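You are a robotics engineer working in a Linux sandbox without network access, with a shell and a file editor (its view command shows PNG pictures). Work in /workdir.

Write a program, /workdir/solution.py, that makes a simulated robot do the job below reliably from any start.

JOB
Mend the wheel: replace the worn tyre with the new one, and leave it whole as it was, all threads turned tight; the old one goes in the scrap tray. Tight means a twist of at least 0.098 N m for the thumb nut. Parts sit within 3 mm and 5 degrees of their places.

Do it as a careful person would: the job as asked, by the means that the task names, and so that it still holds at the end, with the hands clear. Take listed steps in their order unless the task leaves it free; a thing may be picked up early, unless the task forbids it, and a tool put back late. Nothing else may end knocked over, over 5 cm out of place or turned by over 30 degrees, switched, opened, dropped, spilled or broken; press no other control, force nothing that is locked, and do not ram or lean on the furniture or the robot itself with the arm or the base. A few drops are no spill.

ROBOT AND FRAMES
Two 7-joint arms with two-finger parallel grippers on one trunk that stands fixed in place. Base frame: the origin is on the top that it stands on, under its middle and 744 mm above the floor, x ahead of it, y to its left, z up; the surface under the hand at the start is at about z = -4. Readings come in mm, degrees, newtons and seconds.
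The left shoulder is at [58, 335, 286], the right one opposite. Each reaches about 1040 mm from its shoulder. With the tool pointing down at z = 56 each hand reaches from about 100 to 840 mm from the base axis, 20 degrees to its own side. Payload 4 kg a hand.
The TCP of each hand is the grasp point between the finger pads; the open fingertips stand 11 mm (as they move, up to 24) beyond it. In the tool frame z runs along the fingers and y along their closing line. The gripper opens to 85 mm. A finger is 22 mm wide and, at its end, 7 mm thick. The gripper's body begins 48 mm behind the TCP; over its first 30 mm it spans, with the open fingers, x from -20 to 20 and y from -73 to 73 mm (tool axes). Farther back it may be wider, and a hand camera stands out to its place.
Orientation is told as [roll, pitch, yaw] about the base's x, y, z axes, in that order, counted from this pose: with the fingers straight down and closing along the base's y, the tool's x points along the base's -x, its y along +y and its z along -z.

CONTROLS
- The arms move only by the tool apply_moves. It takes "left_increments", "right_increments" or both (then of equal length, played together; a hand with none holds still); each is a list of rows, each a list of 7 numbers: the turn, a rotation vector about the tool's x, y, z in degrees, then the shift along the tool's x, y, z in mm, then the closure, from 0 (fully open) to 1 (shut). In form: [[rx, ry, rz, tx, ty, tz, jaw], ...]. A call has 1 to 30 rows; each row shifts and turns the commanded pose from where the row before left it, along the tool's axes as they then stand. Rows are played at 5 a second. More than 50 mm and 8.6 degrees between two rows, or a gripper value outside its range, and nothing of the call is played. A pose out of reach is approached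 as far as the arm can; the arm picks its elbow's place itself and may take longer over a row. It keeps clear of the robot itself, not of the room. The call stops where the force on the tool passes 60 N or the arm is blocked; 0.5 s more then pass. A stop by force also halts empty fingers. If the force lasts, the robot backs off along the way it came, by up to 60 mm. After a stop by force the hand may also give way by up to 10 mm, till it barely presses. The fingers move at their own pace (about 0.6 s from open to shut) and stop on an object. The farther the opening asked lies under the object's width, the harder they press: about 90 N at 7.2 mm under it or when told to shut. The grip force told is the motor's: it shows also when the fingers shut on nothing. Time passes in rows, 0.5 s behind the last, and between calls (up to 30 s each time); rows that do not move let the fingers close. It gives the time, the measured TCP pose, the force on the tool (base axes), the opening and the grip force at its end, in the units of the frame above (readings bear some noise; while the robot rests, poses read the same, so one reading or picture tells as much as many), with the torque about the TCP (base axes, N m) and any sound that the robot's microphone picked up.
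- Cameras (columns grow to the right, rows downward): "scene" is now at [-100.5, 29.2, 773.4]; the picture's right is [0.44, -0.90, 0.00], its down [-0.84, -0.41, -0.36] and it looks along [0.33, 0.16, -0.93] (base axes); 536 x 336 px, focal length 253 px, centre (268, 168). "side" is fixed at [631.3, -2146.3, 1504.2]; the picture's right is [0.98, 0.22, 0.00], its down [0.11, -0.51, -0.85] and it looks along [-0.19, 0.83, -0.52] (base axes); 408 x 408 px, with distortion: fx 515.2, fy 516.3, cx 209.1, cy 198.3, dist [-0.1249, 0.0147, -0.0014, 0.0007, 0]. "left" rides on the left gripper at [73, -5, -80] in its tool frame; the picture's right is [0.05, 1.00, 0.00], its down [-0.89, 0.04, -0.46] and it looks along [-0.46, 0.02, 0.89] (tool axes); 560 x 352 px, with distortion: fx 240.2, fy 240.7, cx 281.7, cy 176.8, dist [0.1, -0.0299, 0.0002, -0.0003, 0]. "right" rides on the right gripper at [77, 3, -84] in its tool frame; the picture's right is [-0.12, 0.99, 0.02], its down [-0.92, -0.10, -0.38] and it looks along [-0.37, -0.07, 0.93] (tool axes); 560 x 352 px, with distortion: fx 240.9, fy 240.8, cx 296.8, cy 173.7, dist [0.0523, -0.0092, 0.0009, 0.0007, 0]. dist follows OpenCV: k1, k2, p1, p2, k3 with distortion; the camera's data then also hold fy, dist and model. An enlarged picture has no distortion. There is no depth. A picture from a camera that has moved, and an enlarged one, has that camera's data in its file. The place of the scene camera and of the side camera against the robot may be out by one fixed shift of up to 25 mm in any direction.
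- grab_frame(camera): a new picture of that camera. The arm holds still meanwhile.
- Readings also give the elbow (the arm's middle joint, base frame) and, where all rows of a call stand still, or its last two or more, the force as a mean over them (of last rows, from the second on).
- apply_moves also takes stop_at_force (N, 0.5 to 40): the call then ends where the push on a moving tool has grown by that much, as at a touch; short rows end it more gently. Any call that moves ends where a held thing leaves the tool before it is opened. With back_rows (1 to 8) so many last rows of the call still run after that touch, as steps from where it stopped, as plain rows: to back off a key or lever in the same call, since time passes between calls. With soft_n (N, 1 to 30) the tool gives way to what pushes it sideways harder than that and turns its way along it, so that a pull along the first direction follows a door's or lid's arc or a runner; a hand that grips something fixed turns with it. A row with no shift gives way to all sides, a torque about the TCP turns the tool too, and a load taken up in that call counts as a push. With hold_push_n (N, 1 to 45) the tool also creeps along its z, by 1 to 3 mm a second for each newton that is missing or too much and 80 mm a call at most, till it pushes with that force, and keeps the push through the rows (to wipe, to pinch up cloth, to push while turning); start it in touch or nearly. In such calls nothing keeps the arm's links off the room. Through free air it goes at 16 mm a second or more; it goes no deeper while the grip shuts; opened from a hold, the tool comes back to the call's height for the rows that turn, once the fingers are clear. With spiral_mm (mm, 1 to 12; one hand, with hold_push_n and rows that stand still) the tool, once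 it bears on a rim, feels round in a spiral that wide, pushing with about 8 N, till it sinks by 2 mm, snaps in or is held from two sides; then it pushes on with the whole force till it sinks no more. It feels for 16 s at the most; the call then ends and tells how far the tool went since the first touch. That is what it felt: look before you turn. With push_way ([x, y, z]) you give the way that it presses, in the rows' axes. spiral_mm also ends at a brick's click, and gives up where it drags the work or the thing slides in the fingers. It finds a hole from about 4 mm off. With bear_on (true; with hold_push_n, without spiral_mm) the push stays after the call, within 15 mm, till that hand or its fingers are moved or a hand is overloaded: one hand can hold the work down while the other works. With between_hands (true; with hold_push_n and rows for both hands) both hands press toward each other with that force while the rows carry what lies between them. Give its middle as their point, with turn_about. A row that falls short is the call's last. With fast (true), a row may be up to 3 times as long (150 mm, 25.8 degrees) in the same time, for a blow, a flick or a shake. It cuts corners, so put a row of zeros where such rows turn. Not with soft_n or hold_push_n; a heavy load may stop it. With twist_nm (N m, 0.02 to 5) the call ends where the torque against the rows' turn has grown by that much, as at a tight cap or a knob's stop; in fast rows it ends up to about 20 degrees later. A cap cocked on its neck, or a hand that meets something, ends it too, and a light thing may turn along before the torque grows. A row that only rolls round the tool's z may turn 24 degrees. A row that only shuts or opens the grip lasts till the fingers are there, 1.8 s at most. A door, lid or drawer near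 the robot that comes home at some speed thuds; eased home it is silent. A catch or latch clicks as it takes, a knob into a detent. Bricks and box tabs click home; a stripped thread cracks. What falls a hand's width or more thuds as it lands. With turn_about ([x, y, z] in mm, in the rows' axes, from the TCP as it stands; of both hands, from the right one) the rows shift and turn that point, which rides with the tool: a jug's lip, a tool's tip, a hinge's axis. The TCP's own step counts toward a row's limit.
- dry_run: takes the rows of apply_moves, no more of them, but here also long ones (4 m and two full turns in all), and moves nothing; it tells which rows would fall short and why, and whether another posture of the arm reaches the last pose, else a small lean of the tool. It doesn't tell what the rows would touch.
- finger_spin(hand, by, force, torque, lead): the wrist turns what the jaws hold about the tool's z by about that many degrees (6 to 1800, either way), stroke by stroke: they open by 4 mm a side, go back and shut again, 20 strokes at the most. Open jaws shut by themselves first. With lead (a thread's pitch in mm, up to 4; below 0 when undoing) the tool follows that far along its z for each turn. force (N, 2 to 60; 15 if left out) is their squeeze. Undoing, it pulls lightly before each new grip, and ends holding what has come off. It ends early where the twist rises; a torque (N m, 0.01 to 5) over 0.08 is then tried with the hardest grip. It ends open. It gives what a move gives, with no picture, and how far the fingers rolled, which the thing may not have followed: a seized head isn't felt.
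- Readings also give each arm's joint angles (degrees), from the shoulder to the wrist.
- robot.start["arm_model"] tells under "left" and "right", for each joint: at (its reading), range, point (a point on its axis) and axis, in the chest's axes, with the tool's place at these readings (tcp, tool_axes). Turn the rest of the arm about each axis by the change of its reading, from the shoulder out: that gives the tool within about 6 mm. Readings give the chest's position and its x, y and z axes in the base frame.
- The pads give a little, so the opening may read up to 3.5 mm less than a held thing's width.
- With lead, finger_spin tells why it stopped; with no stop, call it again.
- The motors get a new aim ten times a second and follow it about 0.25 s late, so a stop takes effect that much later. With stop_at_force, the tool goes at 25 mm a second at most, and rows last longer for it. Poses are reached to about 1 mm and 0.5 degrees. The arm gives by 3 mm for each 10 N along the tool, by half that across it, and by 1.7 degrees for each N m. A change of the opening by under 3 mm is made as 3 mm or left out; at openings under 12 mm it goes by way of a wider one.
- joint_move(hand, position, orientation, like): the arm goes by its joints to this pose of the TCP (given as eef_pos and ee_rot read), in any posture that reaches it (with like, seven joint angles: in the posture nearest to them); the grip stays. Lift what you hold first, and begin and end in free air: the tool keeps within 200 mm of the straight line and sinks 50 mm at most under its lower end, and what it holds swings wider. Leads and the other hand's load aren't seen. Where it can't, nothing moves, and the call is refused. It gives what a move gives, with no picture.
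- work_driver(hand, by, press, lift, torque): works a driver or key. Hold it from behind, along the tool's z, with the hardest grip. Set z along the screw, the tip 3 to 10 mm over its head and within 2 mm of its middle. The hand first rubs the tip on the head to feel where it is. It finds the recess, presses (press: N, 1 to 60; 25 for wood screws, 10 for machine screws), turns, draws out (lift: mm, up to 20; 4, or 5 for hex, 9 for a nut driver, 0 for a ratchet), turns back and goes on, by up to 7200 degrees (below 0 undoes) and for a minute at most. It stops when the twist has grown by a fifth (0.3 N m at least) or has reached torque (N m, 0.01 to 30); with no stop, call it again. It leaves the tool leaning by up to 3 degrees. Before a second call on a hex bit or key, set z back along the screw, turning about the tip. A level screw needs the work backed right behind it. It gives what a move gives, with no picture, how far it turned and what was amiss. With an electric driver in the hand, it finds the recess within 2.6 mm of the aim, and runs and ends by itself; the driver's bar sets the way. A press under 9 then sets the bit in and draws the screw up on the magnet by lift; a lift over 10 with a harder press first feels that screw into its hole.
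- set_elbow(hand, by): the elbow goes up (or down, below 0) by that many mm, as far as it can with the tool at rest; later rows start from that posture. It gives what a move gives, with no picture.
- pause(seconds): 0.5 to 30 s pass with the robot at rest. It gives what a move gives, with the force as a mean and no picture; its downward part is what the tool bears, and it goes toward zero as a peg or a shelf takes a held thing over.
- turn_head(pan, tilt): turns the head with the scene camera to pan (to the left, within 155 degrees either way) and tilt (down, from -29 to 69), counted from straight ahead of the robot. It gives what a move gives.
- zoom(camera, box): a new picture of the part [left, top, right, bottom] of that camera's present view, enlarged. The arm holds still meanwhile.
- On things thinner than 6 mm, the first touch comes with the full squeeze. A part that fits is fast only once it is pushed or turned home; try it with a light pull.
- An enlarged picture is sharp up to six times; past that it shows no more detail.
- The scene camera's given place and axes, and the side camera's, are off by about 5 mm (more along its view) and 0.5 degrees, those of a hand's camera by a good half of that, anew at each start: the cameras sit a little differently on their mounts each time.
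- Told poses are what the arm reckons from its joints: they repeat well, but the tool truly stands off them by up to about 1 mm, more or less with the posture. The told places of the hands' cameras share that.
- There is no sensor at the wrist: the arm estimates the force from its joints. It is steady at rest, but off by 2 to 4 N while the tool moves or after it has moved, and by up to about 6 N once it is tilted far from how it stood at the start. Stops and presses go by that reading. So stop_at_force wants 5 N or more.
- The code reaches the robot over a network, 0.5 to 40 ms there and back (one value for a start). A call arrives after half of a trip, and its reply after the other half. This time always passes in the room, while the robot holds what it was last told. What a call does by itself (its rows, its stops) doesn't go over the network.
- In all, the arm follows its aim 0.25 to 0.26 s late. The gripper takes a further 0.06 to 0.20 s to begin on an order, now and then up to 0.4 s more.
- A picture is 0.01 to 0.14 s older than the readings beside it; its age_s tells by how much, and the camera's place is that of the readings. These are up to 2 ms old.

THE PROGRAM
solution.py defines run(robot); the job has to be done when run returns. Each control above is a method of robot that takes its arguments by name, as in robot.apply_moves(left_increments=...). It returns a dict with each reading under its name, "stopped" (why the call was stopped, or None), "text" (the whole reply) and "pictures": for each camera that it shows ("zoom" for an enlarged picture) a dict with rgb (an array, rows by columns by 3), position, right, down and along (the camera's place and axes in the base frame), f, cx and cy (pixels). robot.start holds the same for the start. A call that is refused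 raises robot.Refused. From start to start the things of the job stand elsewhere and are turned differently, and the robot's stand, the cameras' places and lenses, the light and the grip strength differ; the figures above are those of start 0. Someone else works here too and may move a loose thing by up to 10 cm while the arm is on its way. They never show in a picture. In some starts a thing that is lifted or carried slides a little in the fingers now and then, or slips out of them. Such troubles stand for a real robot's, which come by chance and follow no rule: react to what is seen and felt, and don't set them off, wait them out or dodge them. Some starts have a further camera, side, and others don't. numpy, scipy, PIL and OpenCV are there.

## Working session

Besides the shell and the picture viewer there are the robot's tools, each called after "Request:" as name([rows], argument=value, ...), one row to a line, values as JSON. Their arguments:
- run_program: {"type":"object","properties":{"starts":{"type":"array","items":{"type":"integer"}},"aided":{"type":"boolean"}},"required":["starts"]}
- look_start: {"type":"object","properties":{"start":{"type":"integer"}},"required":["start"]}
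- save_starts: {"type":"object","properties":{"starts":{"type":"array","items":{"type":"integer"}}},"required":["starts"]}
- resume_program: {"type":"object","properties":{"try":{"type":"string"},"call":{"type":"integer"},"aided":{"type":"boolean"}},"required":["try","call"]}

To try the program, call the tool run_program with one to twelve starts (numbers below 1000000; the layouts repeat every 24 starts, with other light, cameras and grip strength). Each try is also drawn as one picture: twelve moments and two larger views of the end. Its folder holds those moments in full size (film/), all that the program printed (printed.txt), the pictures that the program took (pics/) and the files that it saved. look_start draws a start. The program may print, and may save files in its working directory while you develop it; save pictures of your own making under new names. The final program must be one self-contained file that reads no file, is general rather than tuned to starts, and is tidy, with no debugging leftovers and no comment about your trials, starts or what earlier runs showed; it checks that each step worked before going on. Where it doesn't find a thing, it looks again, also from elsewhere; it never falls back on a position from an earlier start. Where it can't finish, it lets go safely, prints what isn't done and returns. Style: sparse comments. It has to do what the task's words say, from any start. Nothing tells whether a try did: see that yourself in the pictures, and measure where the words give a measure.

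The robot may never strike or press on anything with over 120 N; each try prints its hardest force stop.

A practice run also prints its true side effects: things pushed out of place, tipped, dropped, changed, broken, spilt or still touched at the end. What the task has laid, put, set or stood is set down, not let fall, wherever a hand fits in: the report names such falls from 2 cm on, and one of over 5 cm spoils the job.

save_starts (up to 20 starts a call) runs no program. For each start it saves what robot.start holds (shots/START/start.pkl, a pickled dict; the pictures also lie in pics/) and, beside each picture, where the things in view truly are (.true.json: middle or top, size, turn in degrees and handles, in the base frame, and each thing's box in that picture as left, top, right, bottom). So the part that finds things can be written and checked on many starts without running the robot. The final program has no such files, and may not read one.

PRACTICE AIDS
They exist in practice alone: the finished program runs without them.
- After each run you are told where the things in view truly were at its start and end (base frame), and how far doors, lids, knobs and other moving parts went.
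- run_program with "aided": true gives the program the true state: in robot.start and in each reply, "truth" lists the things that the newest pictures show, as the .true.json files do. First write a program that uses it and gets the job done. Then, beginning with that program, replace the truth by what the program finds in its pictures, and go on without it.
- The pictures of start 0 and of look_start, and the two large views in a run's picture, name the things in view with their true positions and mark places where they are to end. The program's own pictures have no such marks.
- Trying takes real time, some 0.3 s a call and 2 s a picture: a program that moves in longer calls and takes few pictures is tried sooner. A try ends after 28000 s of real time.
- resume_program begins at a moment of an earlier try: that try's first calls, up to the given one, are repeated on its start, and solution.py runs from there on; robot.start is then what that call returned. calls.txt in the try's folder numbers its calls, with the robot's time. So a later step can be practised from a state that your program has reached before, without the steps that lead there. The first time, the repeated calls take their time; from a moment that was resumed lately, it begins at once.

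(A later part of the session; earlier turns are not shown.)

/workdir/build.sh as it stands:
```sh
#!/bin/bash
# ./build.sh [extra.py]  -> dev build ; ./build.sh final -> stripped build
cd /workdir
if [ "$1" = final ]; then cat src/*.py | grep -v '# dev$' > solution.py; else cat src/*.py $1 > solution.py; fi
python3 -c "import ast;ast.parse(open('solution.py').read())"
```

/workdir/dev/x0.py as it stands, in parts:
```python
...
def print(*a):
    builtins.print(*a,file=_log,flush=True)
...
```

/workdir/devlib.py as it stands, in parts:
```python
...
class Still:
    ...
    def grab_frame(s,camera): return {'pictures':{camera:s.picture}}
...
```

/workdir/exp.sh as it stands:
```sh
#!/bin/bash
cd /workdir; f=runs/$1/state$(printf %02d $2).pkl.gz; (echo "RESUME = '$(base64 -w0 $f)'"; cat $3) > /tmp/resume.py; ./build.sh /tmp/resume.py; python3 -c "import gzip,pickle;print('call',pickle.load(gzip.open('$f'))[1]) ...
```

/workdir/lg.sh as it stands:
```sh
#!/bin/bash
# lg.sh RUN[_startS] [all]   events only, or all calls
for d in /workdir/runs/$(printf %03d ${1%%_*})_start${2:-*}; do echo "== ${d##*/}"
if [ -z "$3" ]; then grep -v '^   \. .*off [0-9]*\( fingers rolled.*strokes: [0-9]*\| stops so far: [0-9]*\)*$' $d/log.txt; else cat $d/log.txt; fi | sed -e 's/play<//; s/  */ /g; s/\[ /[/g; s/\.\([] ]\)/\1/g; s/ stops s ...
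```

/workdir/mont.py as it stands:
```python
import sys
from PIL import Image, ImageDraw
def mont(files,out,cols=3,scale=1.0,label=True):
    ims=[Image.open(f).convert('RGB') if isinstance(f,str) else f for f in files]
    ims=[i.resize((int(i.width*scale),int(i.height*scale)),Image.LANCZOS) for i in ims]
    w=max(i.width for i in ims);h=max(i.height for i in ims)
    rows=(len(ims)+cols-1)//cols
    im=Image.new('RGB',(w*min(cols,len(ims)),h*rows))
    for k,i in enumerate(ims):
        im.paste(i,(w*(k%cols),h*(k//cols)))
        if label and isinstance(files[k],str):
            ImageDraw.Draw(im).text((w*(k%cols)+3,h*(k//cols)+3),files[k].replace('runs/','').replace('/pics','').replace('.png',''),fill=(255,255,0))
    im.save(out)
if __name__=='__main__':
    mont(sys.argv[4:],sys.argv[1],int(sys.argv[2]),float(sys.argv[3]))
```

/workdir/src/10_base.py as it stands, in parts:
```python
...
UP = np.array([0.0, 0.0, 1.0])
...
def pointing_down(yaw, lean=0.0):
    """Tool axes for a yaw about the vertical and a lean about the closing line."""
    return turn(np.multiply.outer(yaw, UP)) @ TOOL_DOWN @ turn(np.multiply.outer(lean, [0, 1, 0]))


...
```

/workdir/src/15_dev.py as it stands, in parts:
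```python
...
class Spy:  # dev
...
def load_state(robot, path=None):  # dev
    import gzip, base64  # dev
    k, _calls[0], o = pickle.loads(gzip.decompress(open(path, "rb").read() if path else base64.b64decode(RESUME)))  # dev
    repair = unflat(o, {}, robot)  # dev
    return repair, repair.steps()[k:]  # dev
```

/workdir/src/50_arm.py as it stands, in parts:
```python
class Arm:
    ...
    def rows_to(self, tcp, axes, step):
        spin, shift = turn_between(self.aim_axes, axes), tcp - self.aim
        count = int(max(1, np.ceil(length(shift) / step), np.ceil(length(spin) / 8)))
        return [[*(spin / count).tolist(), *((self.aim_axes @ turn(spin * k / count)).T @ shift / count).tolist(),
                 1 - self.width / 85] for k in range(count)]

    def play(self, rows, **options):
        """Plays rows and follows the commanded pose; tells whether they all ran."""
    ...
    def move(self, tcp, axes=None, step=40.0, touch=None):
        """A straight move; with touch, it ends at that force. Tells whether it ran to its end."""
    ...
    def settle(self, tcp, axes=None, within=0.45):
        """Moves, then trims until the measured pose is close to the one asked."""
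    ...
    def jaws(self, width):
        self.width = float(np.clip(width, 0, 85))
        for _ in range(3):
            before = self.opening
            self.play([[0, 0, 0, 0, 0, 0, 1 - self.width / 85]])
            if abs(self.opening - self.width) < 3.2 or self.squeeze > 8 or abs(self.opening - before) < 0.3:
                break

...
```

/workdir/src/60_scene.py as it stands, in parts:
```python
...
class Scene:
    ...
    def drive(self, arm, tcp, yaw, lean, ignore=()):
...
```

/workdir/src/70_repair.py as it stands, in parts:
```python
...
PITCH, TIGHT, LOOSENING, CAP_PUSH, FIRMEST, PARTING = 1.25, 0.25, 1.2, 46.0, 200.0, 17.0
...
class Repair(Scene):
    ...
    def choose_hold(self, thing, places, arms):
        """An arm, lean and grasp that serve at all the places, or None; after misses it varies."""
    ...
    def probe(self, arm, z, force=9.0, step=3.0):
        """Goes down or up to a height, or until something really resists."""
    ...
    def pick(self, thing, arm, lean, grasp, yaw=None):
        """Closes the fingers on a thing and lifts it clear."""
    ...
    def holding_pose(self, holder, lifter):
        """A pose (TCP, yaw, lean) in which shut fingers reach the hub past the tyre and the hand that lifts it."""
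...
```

```bash
cd /workdir && grep -h -A12 "^holding pose" runs/0[34]*/log.txt | grep -E "move<probe" | grep -v "op 0\.[0-9] " | grep "op 2" | sed 's/  */ /g' | cut -c1-100 | head -20; cat > dev/x.py <<'E'
def run(robot):
    robot = Spy(robot)
    R, steps = load_state(robot)
    def show(tag):
        r = robot.grab_frame(camera=arm.side)
        T = {t["name"]: t for t in r["truth"] if "centre" in t}
        print(tag, "L", r[arm.side + "_eef_pos"][2], r[arm.side + "_contact_force"], "H", r[holder.side + "_eef_pos"][2], r[holder.side + "_contact_force"],
              *[(n[:5], T[n]["centre"][2], T[n].get("tilt")) for n in ("worn tyre", "inner rim") if n in T], arm.sound)
    R.draw_off = lambda arm, thing: None
    hold = R.choose_hold(R.worn, [R.worn.pose.at, R.tray.pose.at], [R.fitter, R.helper])
    arm = hold[0]; holder = [a for a in R.arms if a is not arm][0]
    R.pick(R.worn, *hold)
    seat = arm.aim[2]
    show("seat")
    tcp, yaw, lean = R.holding_pose(holder, arm)
    way = pointing_down(yaw, lean)[:, 2]
    holder.jaws(0)
    R.drive(holder, tcp - 100 * way, yaw, lean)
    holder.move(tcp - 8 * way, step=8, touch=12)
    R.probe(holder, tcp[2] - 12, 12, 1.5)
    show("touch")
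    holder.move(holder.aim - 4 * UP, step=1.5)
    show("press")
    for k in range(14):
        arm.move(arm.aim + 2 * UP)
        show(k)
E
./exp.sh 048_start3005 5 dev/x.py
```

```text
 . 230 l 551.1 play<move<probe [136.8 134.1 88. ] -170 F [2.3 0.9 0.1] op 24.8 39.9 q [ 28 24 -18 13
 . 227 l 561.4 play<move<probe [ 142.2 -142.8 76.6] -23 F [ 3.2 1.7 -6.9] op 24.8 67.6 q [ 76 39 -5 
 . 235 r 561.4 play<move<probe [ 197.8 -117. 83.9] 142 F [ 1. 0.4 -1.3] op 26.5 65.2 q [ 55 19 -3 13
 . 271 r 610.3 play<move<probe [ 127. -198.5 88.3] -113 F [ 0.1 0.5 -0.9] op 26.5 61.3 q [ 42 26 -30
 . 268 r 594.5 play<move<probe [ 322. -340.5 81.8] -123 F [ 0.8 3.1 -3.7] op 24.5 30.6 q [-23 22 -26
 . 307 r 662.9 play<move<probe [ 320.9 -339.2 75.4] -123 F [ 1.4 3.4 -24.4] op 24.8 30.8 q [-18 22 -
 . 370 r 753.6 play<move<probe [ 240. -356.3 84.3] 137 F [ 1.1 0.3 -0.1] op 25.2 31.1 q [ -1 27 28 1
 . 269 l 598.5 play<move<probe [154.8 -29.6 75.9] -170 F [ 0.8 -3.4 -6.6] op 25.2 59.8 q [ 82 30 9 1
call 245
```

Request:
resume_program(try="048_start3005", call=245, aided=true)

```text
start 3005: the program crashed; ended at 570 s after 13 calls; force stops 0; side effects: wheel tyre old is still touched; picture: runs/051_start3005/film.png
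truly, at the start (base frame, mm): new tyre middle [144.0, -105.0, 10.0], turned 180.0 degrees; outer rim middle [273.0, -308.0, 58.0], turned -40.0 degrees; reflector ring middle [273.0, -308.0, 63.0], turned -40.0 degrees; flanged bush middle [273.0, -308.0, 72.0], turned -40.0 degrees; thumb nut middle [273.0, -308.0, 93.0], turned -40.0 degrees; axle cap middle [273.0, -308.0, 106.0], turned -40.0 degrees; worn tyre middle [273.0, -308.0, 41.0], turned -40.0 degrees; scrap tray top [478.0, -555.0, 1.0], turned -44.0 degrees; wheel leaflet middle [473.0, -67.0, 131.0], turned -43.0 degrees; scrap tray middle [478.0, -555.0, 9.0], turned -44.0 degrees
truly, at the end (base frame, mm): inner rim middle [273.0, -308.0, 32.0], turned -40.0 degrees; new tyre middle [144.0, -105.0, 10.0], turned 180.0 degrees; outer rim middle [302.0, -149.0, 12.0], turned -39.0 degrees; reflector ring middle [302.0, -148.0, 17.0], turned -39.0 degrees; flanged bush middle [302.0, -149.0, 26.0], turned -39.0 degrees; axle spacer middle [393.0, -204.0, 1.0], turned -65.0 degrees; thumb nut middle [212.0, -202.0, 3.0], turned -160.0 degrees; axle cap middle [394.0, -256.0, 4.0], turned -25.0 degrees; worn tyre middle [274.0, -309.0, 42.0], turned -40.0 degrees; scrap tray top [478.0, -555.0, 1.0], turned -44.0 degrees; scrap tray middle [478.0, -555.0, 9.0], turned -44.0 degrees; wheel leaflet middle [473.0, -67.0, 131.0], turned -43.0 degrees
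Traceback (most recent call last):
  File "solution.py", line 2120, in run
    show("seat")
    ~~~~^^^^^^^^
  File "solution.py", line 2113, in show
    print(tag, "L", r[arm.side + "_eef_pos"][2], r[arm.side + "_contact_force"], "H", r[holder.side + "_eef_pos"][2], r[holder.side + "_contact_force"],
                    ~^^^^^^^^^^^^^^^^^^^^^^^
KeyError: 'right_eef_pos'
```

```bash
cd /workdir && sed -i 's/^        print(tag, "L"/        r = robot.pause(seconds=0.5)\n        print(tag, "L"/' dev/x.py && ./exp.sh 048_start3005 5 dev/x.py
```

```text
call 245
```

Request:
resume_program(try="048_start3005", call=245, aided=true)

```text
start 3005: the program ran to its end; ended at 618 s after 68 calls; force stops 0; side effects: wheel tyre old is still touched; picture: runs/052_start3005/film.png
truly, at the start (base frame, mm): new tyre middle [144.0, -105.0, 10.0], turned 180.0 degrees; outer rim middle [273.0, -308.0, 58.0], turned -40.0 degrees; reflector ring middle [273.0, -308.0, 63.0], turned -40.0 degrees; flanged bush middle [273.0, -308.0, 72.0], turned -40.0 degrees; thumb nut middle [273.0, -308.0, 93.0], turned -40.0 degrees; axle cap middle [273.0, -308.0, 106.0], turned -40.0 degrees; worn tyre middle [273.0, -308.0, 41.0], turned -40.0 degrees; scrap tray top [478.0, -555.0, 1.0], turned -44.0 degrees; wheel leaflet middle [473.0, -67.0, 131.0], turned -43.0 degrees; scrap tray middle [478.0, -555.0, 9.0], turned -44.0 degrees
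truly, at the end (base frame, mm): inner rim middle [273.0, -308.0, 32.0], turned -39.0 degrees; new tyre middle [144.0, -105.0, 10.0], turned 180.0 degrees; outer rim middle [302.0, -149.0, 12.0], turned -39.0 degrees; reflector ring middle [302.0, -148.0, 17.0], turned -39.0 degrees; flanged bush middle [302.0, -149.0, 26.0], turned -39.0 degrees; axle spacer middle [393.0, -204.0, 1.0], turned -65.0 degrees; thumb nut middle [212.0, -202.0, 3.0], turned -160.0 degrees; axle cap middle [394.0, -256.0, 4.0], turned -25.0 degrees; worn tyre middle [273.0, -309.0, 66.0], turned -39.0 degrees; scrap tray top [478.0, -555.0, 1.0], turned -44.0 degrees; scrap tray middle [478.0, -555.0, 9.0], turned -44.0 degrees; wheel leaflet middle [473.0, -67.0, 131.0], turned -43.0 degrees
seat L 63.7 [1.2, 0.9, 1.6] H 340.2 [-0.2, -1.9, -0.6] ('worn ', 41.0, 0) ('inner', 32.0, 0) pop
touch L 64.5 [1.1, 0.5, 0.8] H 64.8 [2.8, -0.7, 0.5] ('worn ', 42.0, 0) ('inner', 33.0, 1) pop
press L 64.9 [0.6, 1.0, 1.4] H 64.6 [2.2, 1.5, 6.2] ('worn ', 42.0, 0) ('inner', 33.0, 1) pop
0 L 67.1 [0.0, 2.0, 0.6] H 64.0 [1.9, 2.0, 5.5] ('worn ', 44.0, 0) ('inner', 33.0, 3) pop
1 L 68.5 [0.3, 1.9, -1.0] H 63.5 [1.8, 1.5, 4.2] ('worn ', 46.0, 0) ('inner', 33.0, 4) pop
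2 L 70.5 [1.0, 0.8, -0.6] H 63.5 [1.8, 1.5, 4.2] ('worn ', 48.0, 0) ('inner', 33.0, 4) pop
3 L 72.3 [1.4, 1.1, -1.4] H 63.5 [1.8, 1.6, 4.1] ('worn ', 49.0, 0) ('inner', 33.0, 4) pop
4 L 74.1 [0.8, 1.8, -1.9] H 63.6 [2.2, 1.1, 3.8] ('worn ', 51.0, 0) ('inner', 33.0, 4) pop
5 L 76.5 [0.5, 1.4, -2.1] H 63.5 [2.3, 0.3, 3.5] ('worn ', 53.0, 0) ('inner', 33.0, 4) pop
6 L 77.9 [0.5, 1.3, -2.5] H 63.6 [2.2, -1.1, 2.6] ('worn ', 55.0, 1) ('inner', 33.0, 4) pop
7 L 80.3 [0.5, 2.4, -4.0] H 63.7 [3.2, -2.7, 2.6] ('worn ', 57.0, 1) ('inner', 33.0, 3) pop
8 L 81.5 [0.0, 3.1, -3.7] H 63.8 [3.1, -2.7, 2.7] ('worn ', 58.0, 1) ('inner', 33.0, 3) pop
9 L 83.9 [-0.4, 2.5, -4.1] H 63.9 [3.5, -3.0, 3.2] ('worn ', 60.0, 1) ('inner', 33.0, 3) pop
10 L 85.5 [-1.0, 2.6, -5.3] H 64.9 [3.9, -3.7, 3.8] ('worn ', 62.0, 1) ('inner', 32.0, 0) pop
11 L 87.6 [-0.7, 3.1, -4.9] H 65.0 [3.7, -3.9, 3.9] ('worn ', 64.0, 1) ('inner', 32.0, 0) pop
12 L 89.5 [-1.1, 3.8, -6.0] H 65.8 [3.3, -4.5, 4.5] ('worn ', 65.0, 2) ('inner', 32.0, 0) pop
13 L 91.0 [-1.6, 3.2, -6.8] H 66.3 [3.2, -4.7, 5.0] ('worn ', 66.0, 2) ('inner', 32.0, 0) pop
```

```bash
cd /workdir && cat > dev/x.py <<'E'
def run(robot):
    robot = Spy(robot)
    R, steps = load_state(robot)
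    def show(tag):
        r = robot.grab_frame(camera=arm.side)
        T = {t["name"]: t for t in r["truth"] if "centre" in t}
        print(tag, arm.tcp, arm.force, *[(n[:5], T[n]["centre"], T[n].get("tilt")) for n in ("worn tyre", "inner rim") if n in T])
    R.draw_off = lambda arm, thing: None
    hold = R.choose_hold(R.worn, [R.worn.pose.at, R.tray.pose.at], [R.fitter, R.helper])
    arm = hold[0]
    R.pick(R.worn, *hold)
    show("seat")
    first = arm.tcp
    def centre():
        for k in (1, 0, 1):
            way, aim, ends = arm.aim_axes[:, k] * [1, 1, 0], arm.aim, []
            for sign in (1, -1):
                arm.play(arm.rows_to(aim + sign * 3 * way, arm.aim_axes, 3))
                ends.append((arm.tcp - first) @ way)
                print("   ", k, sign, round(ends[-1], 2), round(arm.force @ way, 1), end="")
            arm.play(arm.rows_to(aim, arm.aim_axes, 3))
            arm.settle(arm.tcp + way * (np.mean(ends) - (arm.tcp - first) @ way), within=0.25)
            print(" ->", round((arm.tcp - first) @ way, 2))
    centre()
    mid = arm.tcp
    for off in ((0, 0), (0, 0), (0, .6), (0, -.6), (.6, 0), (-.6, 0), (0, 1.2), (0, -1.2), (1.2, 0), (-1.2, 0)):
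        arm.settle(mid + arm.aim_axes @ (*off, 0), within=0.25)
        seat = arm.aim[2]
        R.probe(arm, seat + PARTING, 18, 5)
        show(f"{off} {(arm.axes.T @ (arm.tcp - mid)).round(1)}")
        R.probe(arm, seat)
E
./exp.sh 048_start3005 5 dev/x.py
```

```text
call 245
```

Request:
resume_program(try="048_start3005", call=245, aided=true)

```text
start 3005: the program ran to its end; ended at 638 s after 93 calls; force stops 0; side effects: wheel tyre old is still touched; picture: runs/053_start3005/film.png
truly, at the start (base frame, mm): new tyre middle [144.0, -105.0, 10.0], turned 180.0 degrees; outer rim middle [273.0, -308.0, 58.0], turned -40.0 degrees; reflector ring middle [273.0, -308.0, 63.0], turned -40.0 degrees; flanged bush middle [273.0, -308.0, 72.0], turned -40.0 degrees; thumb nut middle [273.0, -308.0, 93.0], turned -40.0 degrees; axle cap middle [273.0, -308.0, 106.0], turned -40.0 degrees; worn tyre middle [273.0, -308.0, 41.0], turned -40.0 degrees; scrap tray top [478.0, -555.0, 1.0], turned -44.0 degrees; wheel leaflet middle [473.0, -67.0, 131.0], turned -43.0 degrees; scrap tray middle [478.0, -555.0, 9.0], turned -44.0 degrees
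truly, at the end (base frame, mm): inner rim middle [273.0, -308.0, 32.0], turned -40.0 degrees; new tyre middle [144.0, -105.0, 10.0], turned 180.0 degrees; outer rim middle [302.0, -149.0, 12.0], turned -39.0 degrees; reflector ring middle [302.0, -148.0, 17.0], turned -39.0 degrees; flanged bush middle [302.0, -149.0, 26.0], turned -39.0 degrees; axle spacer middle [393.0, -204.0, 1.0], turned -65.0 degrees; thumb nut middle [212.0, -202.0, 3.0], turned -160.0 degrees; axle cap middle [394.0, -256.0, 4.0], turned -25.0 degrees; worn tyre middle [273.0, -309.0, 42.0], turned -40.0 degrees; scrap tray top [478.0, -555.0, 1.0], turned -44.0 degrees; scrap tray middle [478.0, -555.0, 9.0], turned -44.0 degrees; wheel leaflet middle [473.0, -67.0, 131.0], turned -43.0 degrees
seat [ 322.7 -341.2   63.5] [0.4 0.2 0. ] ('worn ', [274.0, -309.0, 42.0], 1) ('inner', [273.0, -308.0, 33.0], 0)
    1 1 0.25 -4.6    1 -1 -1.24 3.7 -> -0.29
    0 1 2.51 -1.8    0 -1 -0.24 5.4 -> 1.04
    1 1 0.18 -5.4    1 -1 -0.97 3.9 -> -0.25
(0, 0) [ -0.2   0.1 -16.8] [ 323.1 -340.3   80.3] [ 0.   0.5 -1.2] ('worn ', [274.0, -309.0, 59.0], 1) ('inner', [273.0, -308.0, 48.0], 1)
(0, 0) [ -0.1   0.  -17.3] [ 323.1 -340.2   80.8] [ 1.7  1.  -3. ] ('worn ', [274.0, -309.0, 59.0], 1) ('inner', [273.0, -308.0, 49.0], 1)
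(0, 0.6) [ -0.1   0.2 -16. ] [ 323.4 -340.3   79.5] [-3.4  3.6 -3.7] ('worn ', [274.0, -309.0, 58.0], 1) ('inner', [273.0, -308.0, 47.0], 1)
(0, -0.6) [ -0.2  -0.4 -16.8] [ 322.6 -340.    80.3] [ 2.1 -2.3 -2.3] ('worn ', [273.0, -308.0, 58.0], 1) ('inner', [272.0, -308.0, 49.0], 1)
(0.6, 0) [  0.3  -0.  -16. ] [ 323.3 -339.8   79.5] [-0.9 -1.2 -2.5] ('worn ', [274.0, -309.0, 58.0], 1) ('inner', [273.0, -308.0, 48.0], 1)
(-0.6, 0) [ -0.5   0.2 -16.8] [ 323.  -340.6   80.3] [ 0.6  1.3 -1.4] ('worn ', [274.0, -309.0, 59.0], 1) ('inner', [273.0, -308.0, 49.0], 0)
(0, 1.2) [ -0.    0.3 -16.1] [ 323.5 -340.3   79.6] [-4.6  3.3 -2.6] ('worn ', [274.0, -309.0, 58.0], 1) ('inner', [273.0, -308.0, 48.0], 0)
(0, -1.2) [ -0.2  -0.7 -16.5] [ 322.4 -339.8   80. ] [ 3.3 -2.6 -2. ] ('worn ', [273.0, -308.0, 58.0], 0) ('inner', [272.0, -308.0, 49.0], 0)
(1.2, 0) [  1.   -0.6 -16.1] [ 323.2 -338.9   79.6] [-2.3 -2.5 -2.8] ('worn ', [273.0, -308.0, 58.0], 1) ('inner', [273.0, -308.0, 49.0], 1)
(-1.2, 0) [ -0.8  -0.  -16.4] [ 322.6 -340.8   79.9] [ 0.8  3.9 -1. ] ('worn ', [273.0, -309.0, 58.0], 1) ('inner', [273.0, -308.0, 49.0], 0)
```

```bash
cd /workdir && p=runs/048_start3005/pics; python3 mont.py m.png 2 0.8 $p/264_zoom.png $p/278_zoom.png $p/315_zoom.png $p/381_zoom.png; grep -h "hub gap" runs/0[34]*/log.txt | awk '{print $4}' | sort -n | tr '\n' ' '
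```

```text
             0.02 0.03 0.04 0.04 0.04 0.04 0.04 0.04 0.07 0.19 0.32 0.33 0.79 0.89 0.91 0.93 0.94 0.94 0.95 0.96 0.96 0.96 0.96 0.97 0.98 0.98 0.99 1.01 1.01 1.01 1.01 1.01 1.03 1.03 1.04 1.05 1.08 1.08 1.1 1.1 1.11 1.11 1.17 1.17 1.18 1.19 1.19 1.21 1.27 1.31 1.36 1.44 1.5 
```

View /workdir/m.png

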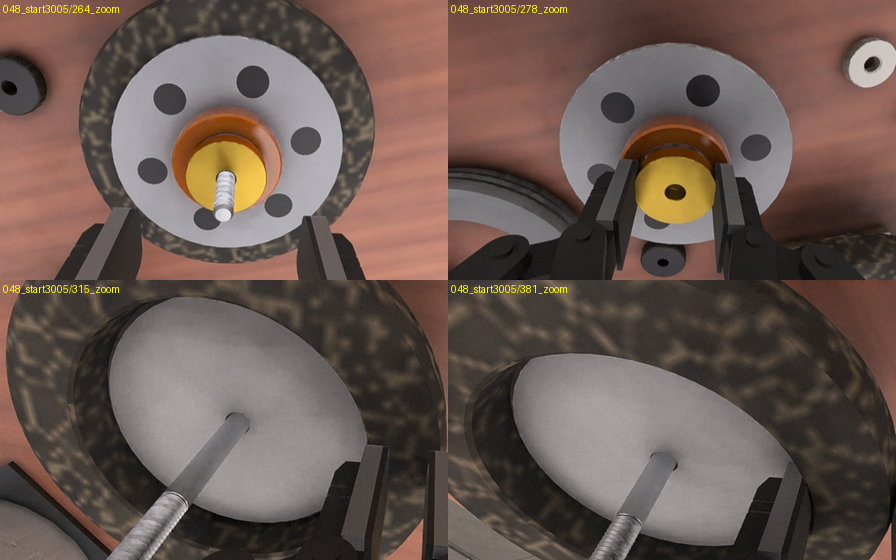

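```bash
cd /workdir && p=runs/048_start3005/pics; grep -n "zoom\|grab" runs/048_start3005/calls.txt | awk '$1+0>245 && $1+0<300' | tr '\n' ' '; grep -l "hub gap .* 0.33" runs/0[34]*/log.txt; python3 mont.py m.png 2 0.8 $p/327_zoom.png $p/333_zoom.png $p/341_zoom.png $p/300_zoom.png
```

```text
251:251 562.3 s zoom 259:259 571.3 s zoom 273:273 605.2 s zoom 281:281 613.2 s grab_frame 285:285 621.5 s zoom 290:290 630.8 s zoom 298:298 640.0 s zoom runs/043_start2028/log.txt
```

View /workdir/m.png

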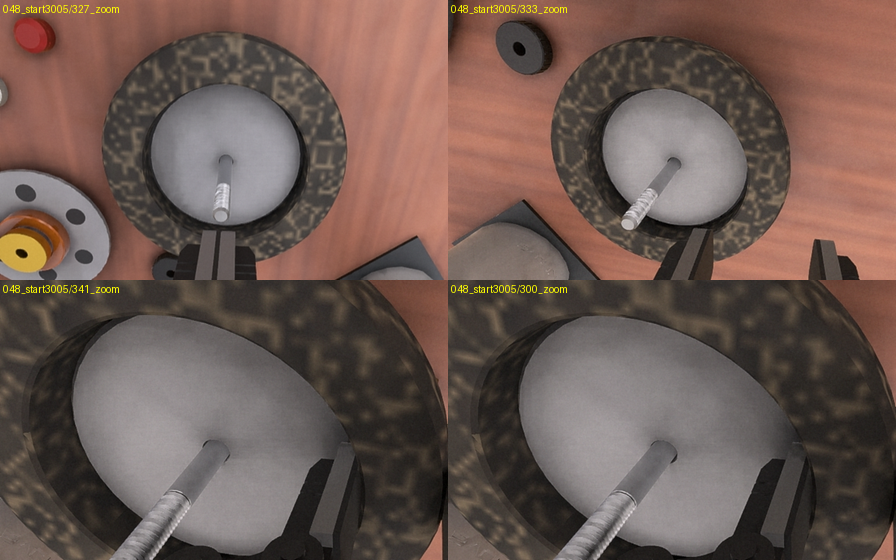

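```bash
cd /workdir && for s in 3001 3002 3004 3005 3006 3007 3008 3009 3010 3011 3012; do echo -n "$s "; ./lg.sh 48 $s | grep -E "^mount|^spiral" | sed 's/mount //; s/outer //; s/thumb //; s/axle //; s/new //' | tr '\n' ';'; echo; done; ./lg.sh 48 3008 | awk '/STEP refit the outer/{f=1} f' | grep -E "^grasp|^examine|^mount|^spiral"
```

```text
3001 tyre [0.8 -0 6.7];tyre [0.5 -0.8 5.5];rim [0.3 -0.3 0.1];spacer [0.2 0.8 -0.1];nut [0.2 -0 1.1];cap [0.3 -0.3 -3.5];
3002 tyre [-0.1 0.4 -0.8];rim [0.1 0.4 0.1];spacer [0.3 0.6 -0.2];nut [-0.1 -0.6 1.1];cap [-0.1 0.9 -2.8];
3004 tyre [0.4 -0.4 -0.8];rim [-0.1 -0.1 0.2];spacer [0 0.2 -0.3];nut [0.3 0.2 0 ];cap [0.3 0.4 -3.5];
3005 tyre [0.5 -0.2 -0.7];rim [-0.2 -0.1 -0.2];spiral spacer -1.45;spacer [-0.4 0.5 -0.5];nut [-0.3 -0.2 -0.3];cap [-0.7 -0.3 -2.2];
3006 tyre [-0.3 0.6 -0.9];rim [-0.5 -0 0.2];spacer [0.2 -0.5 -0.3];nut [-0.3 0.6 -0.1];cap [0.3 -0 -3.4];
3007 tyre [0.9 0.6 -0.4];rim [0.2 0.1 0.1];spacer [-0 0.8 -0.3];nut [-0.2 0.2 -0 ];cap [-0.2 1 -2.1];
3008 tyre [-0.6 0.3 -1.3];rim [-0.4 -0.1 -0.1];spacer [0.4 0.5 -0.3];spiral nut -3.66;nut [2.9 0.3 -3.4];spiral cap -0.57;cap [2 -0.7 -2.2];
3009 tyre [0.4 -0.2 -0.2];rim [0 0 0.4];spacer [0.1 -0.3 0.2];nut [0.1 0.2 0.3];
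3010 tyre [-0 0.3 -0.7];rim [-0 0.4 -0.1];spacer [0 -0 -0.4];nut [0.3 -0.4 1.3];cap [-0.2 -0 -3.3];
3011 tyre [0.3 0.2 -0.5];rim [0.2 -0.3 -0.1];spacer [0 -0.5 -0.2];spiral nut -1.44;nut [-0.1 1 -0.7];cap [0.6 0 -2.3];
3012 tyre [0.4 -0.2 -0.2];rim [-0.6 0.1 -0.8];spacer [0.4 -0.1 -0.7];nut [-0.2 -0.1 -0.9];cap [0.2 -0.2 -2.6];
examine outer rim [-0.5 0.5 0 ] 0.94 ERR[-1.2 1.1 0.3] tilt 0.0/0
grasp outer rim [0.4 -0.4 -0 ] 0.8 [0.4 -0.4 -0 ] 0.8 ERR[-0.9 0 0.7] tilt 0.0/0
mount outer rim [-0.4 -0.1 -0.1]
examine outer rim [0.3 -0.4 0 ] 0.92 ERR[-0.2 -0.1 -0.1] tilt 0.2/0
examine spacer [0.6 0.9 0 ] 0.99 ERR[-0.1 -0.8 0.4] tilt 0.0/0
grasp spacer [0.5 -0.3 -0 ] 0.95 [0.4 -0.3 -0 ] 0.94 ERR[-0.4 0.1 0.4] tilt 0.0/0
mount spacer [0.4 0.5 -0.3]
examine spacer [0 0.9 0 ] 0.7 ERR[-0.6 0.2 0.6] tilt 0.1/0
examine thumb nut [1.9 -0 0 ] 0.86 ERR[-0.4 0.6 -0.2] tilt 0.0/0
grasp thumb nut [-2.7 0 -0.3] 0.71 [-2.3 -0.2 -1 ] 0.77 ERR[2.5 1.3 -3.7] tilt 0.0/0
spiral thumb nut -3.66
mount thumb nut [2.9 0.3 -3.4]
examine thumb nut [-2.3 -0.1 0 ] 0.72 ERR[-2.9 0.2 -0.2] tilt 0.3/0
examine axle cap [1.1 -3.3 0 ] 0.91 ERR[1.6 -1.7 -0.3] tilt 0.0/0
grasp axle cap [0.1 -0.4 -0 ] 0.87 [-0 -0.4 -0 ] 0.87 ERR[1.8 -1.4 -0.2] tilt 0.0/0
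spiral axle cap -0.57
mount axle cap [2 -0.7 -2.2]
examine axle cap [2.4 0.1 0 ] 0.91 ERR[1.7 -0.6 2.4] tilt 0.7/0
```

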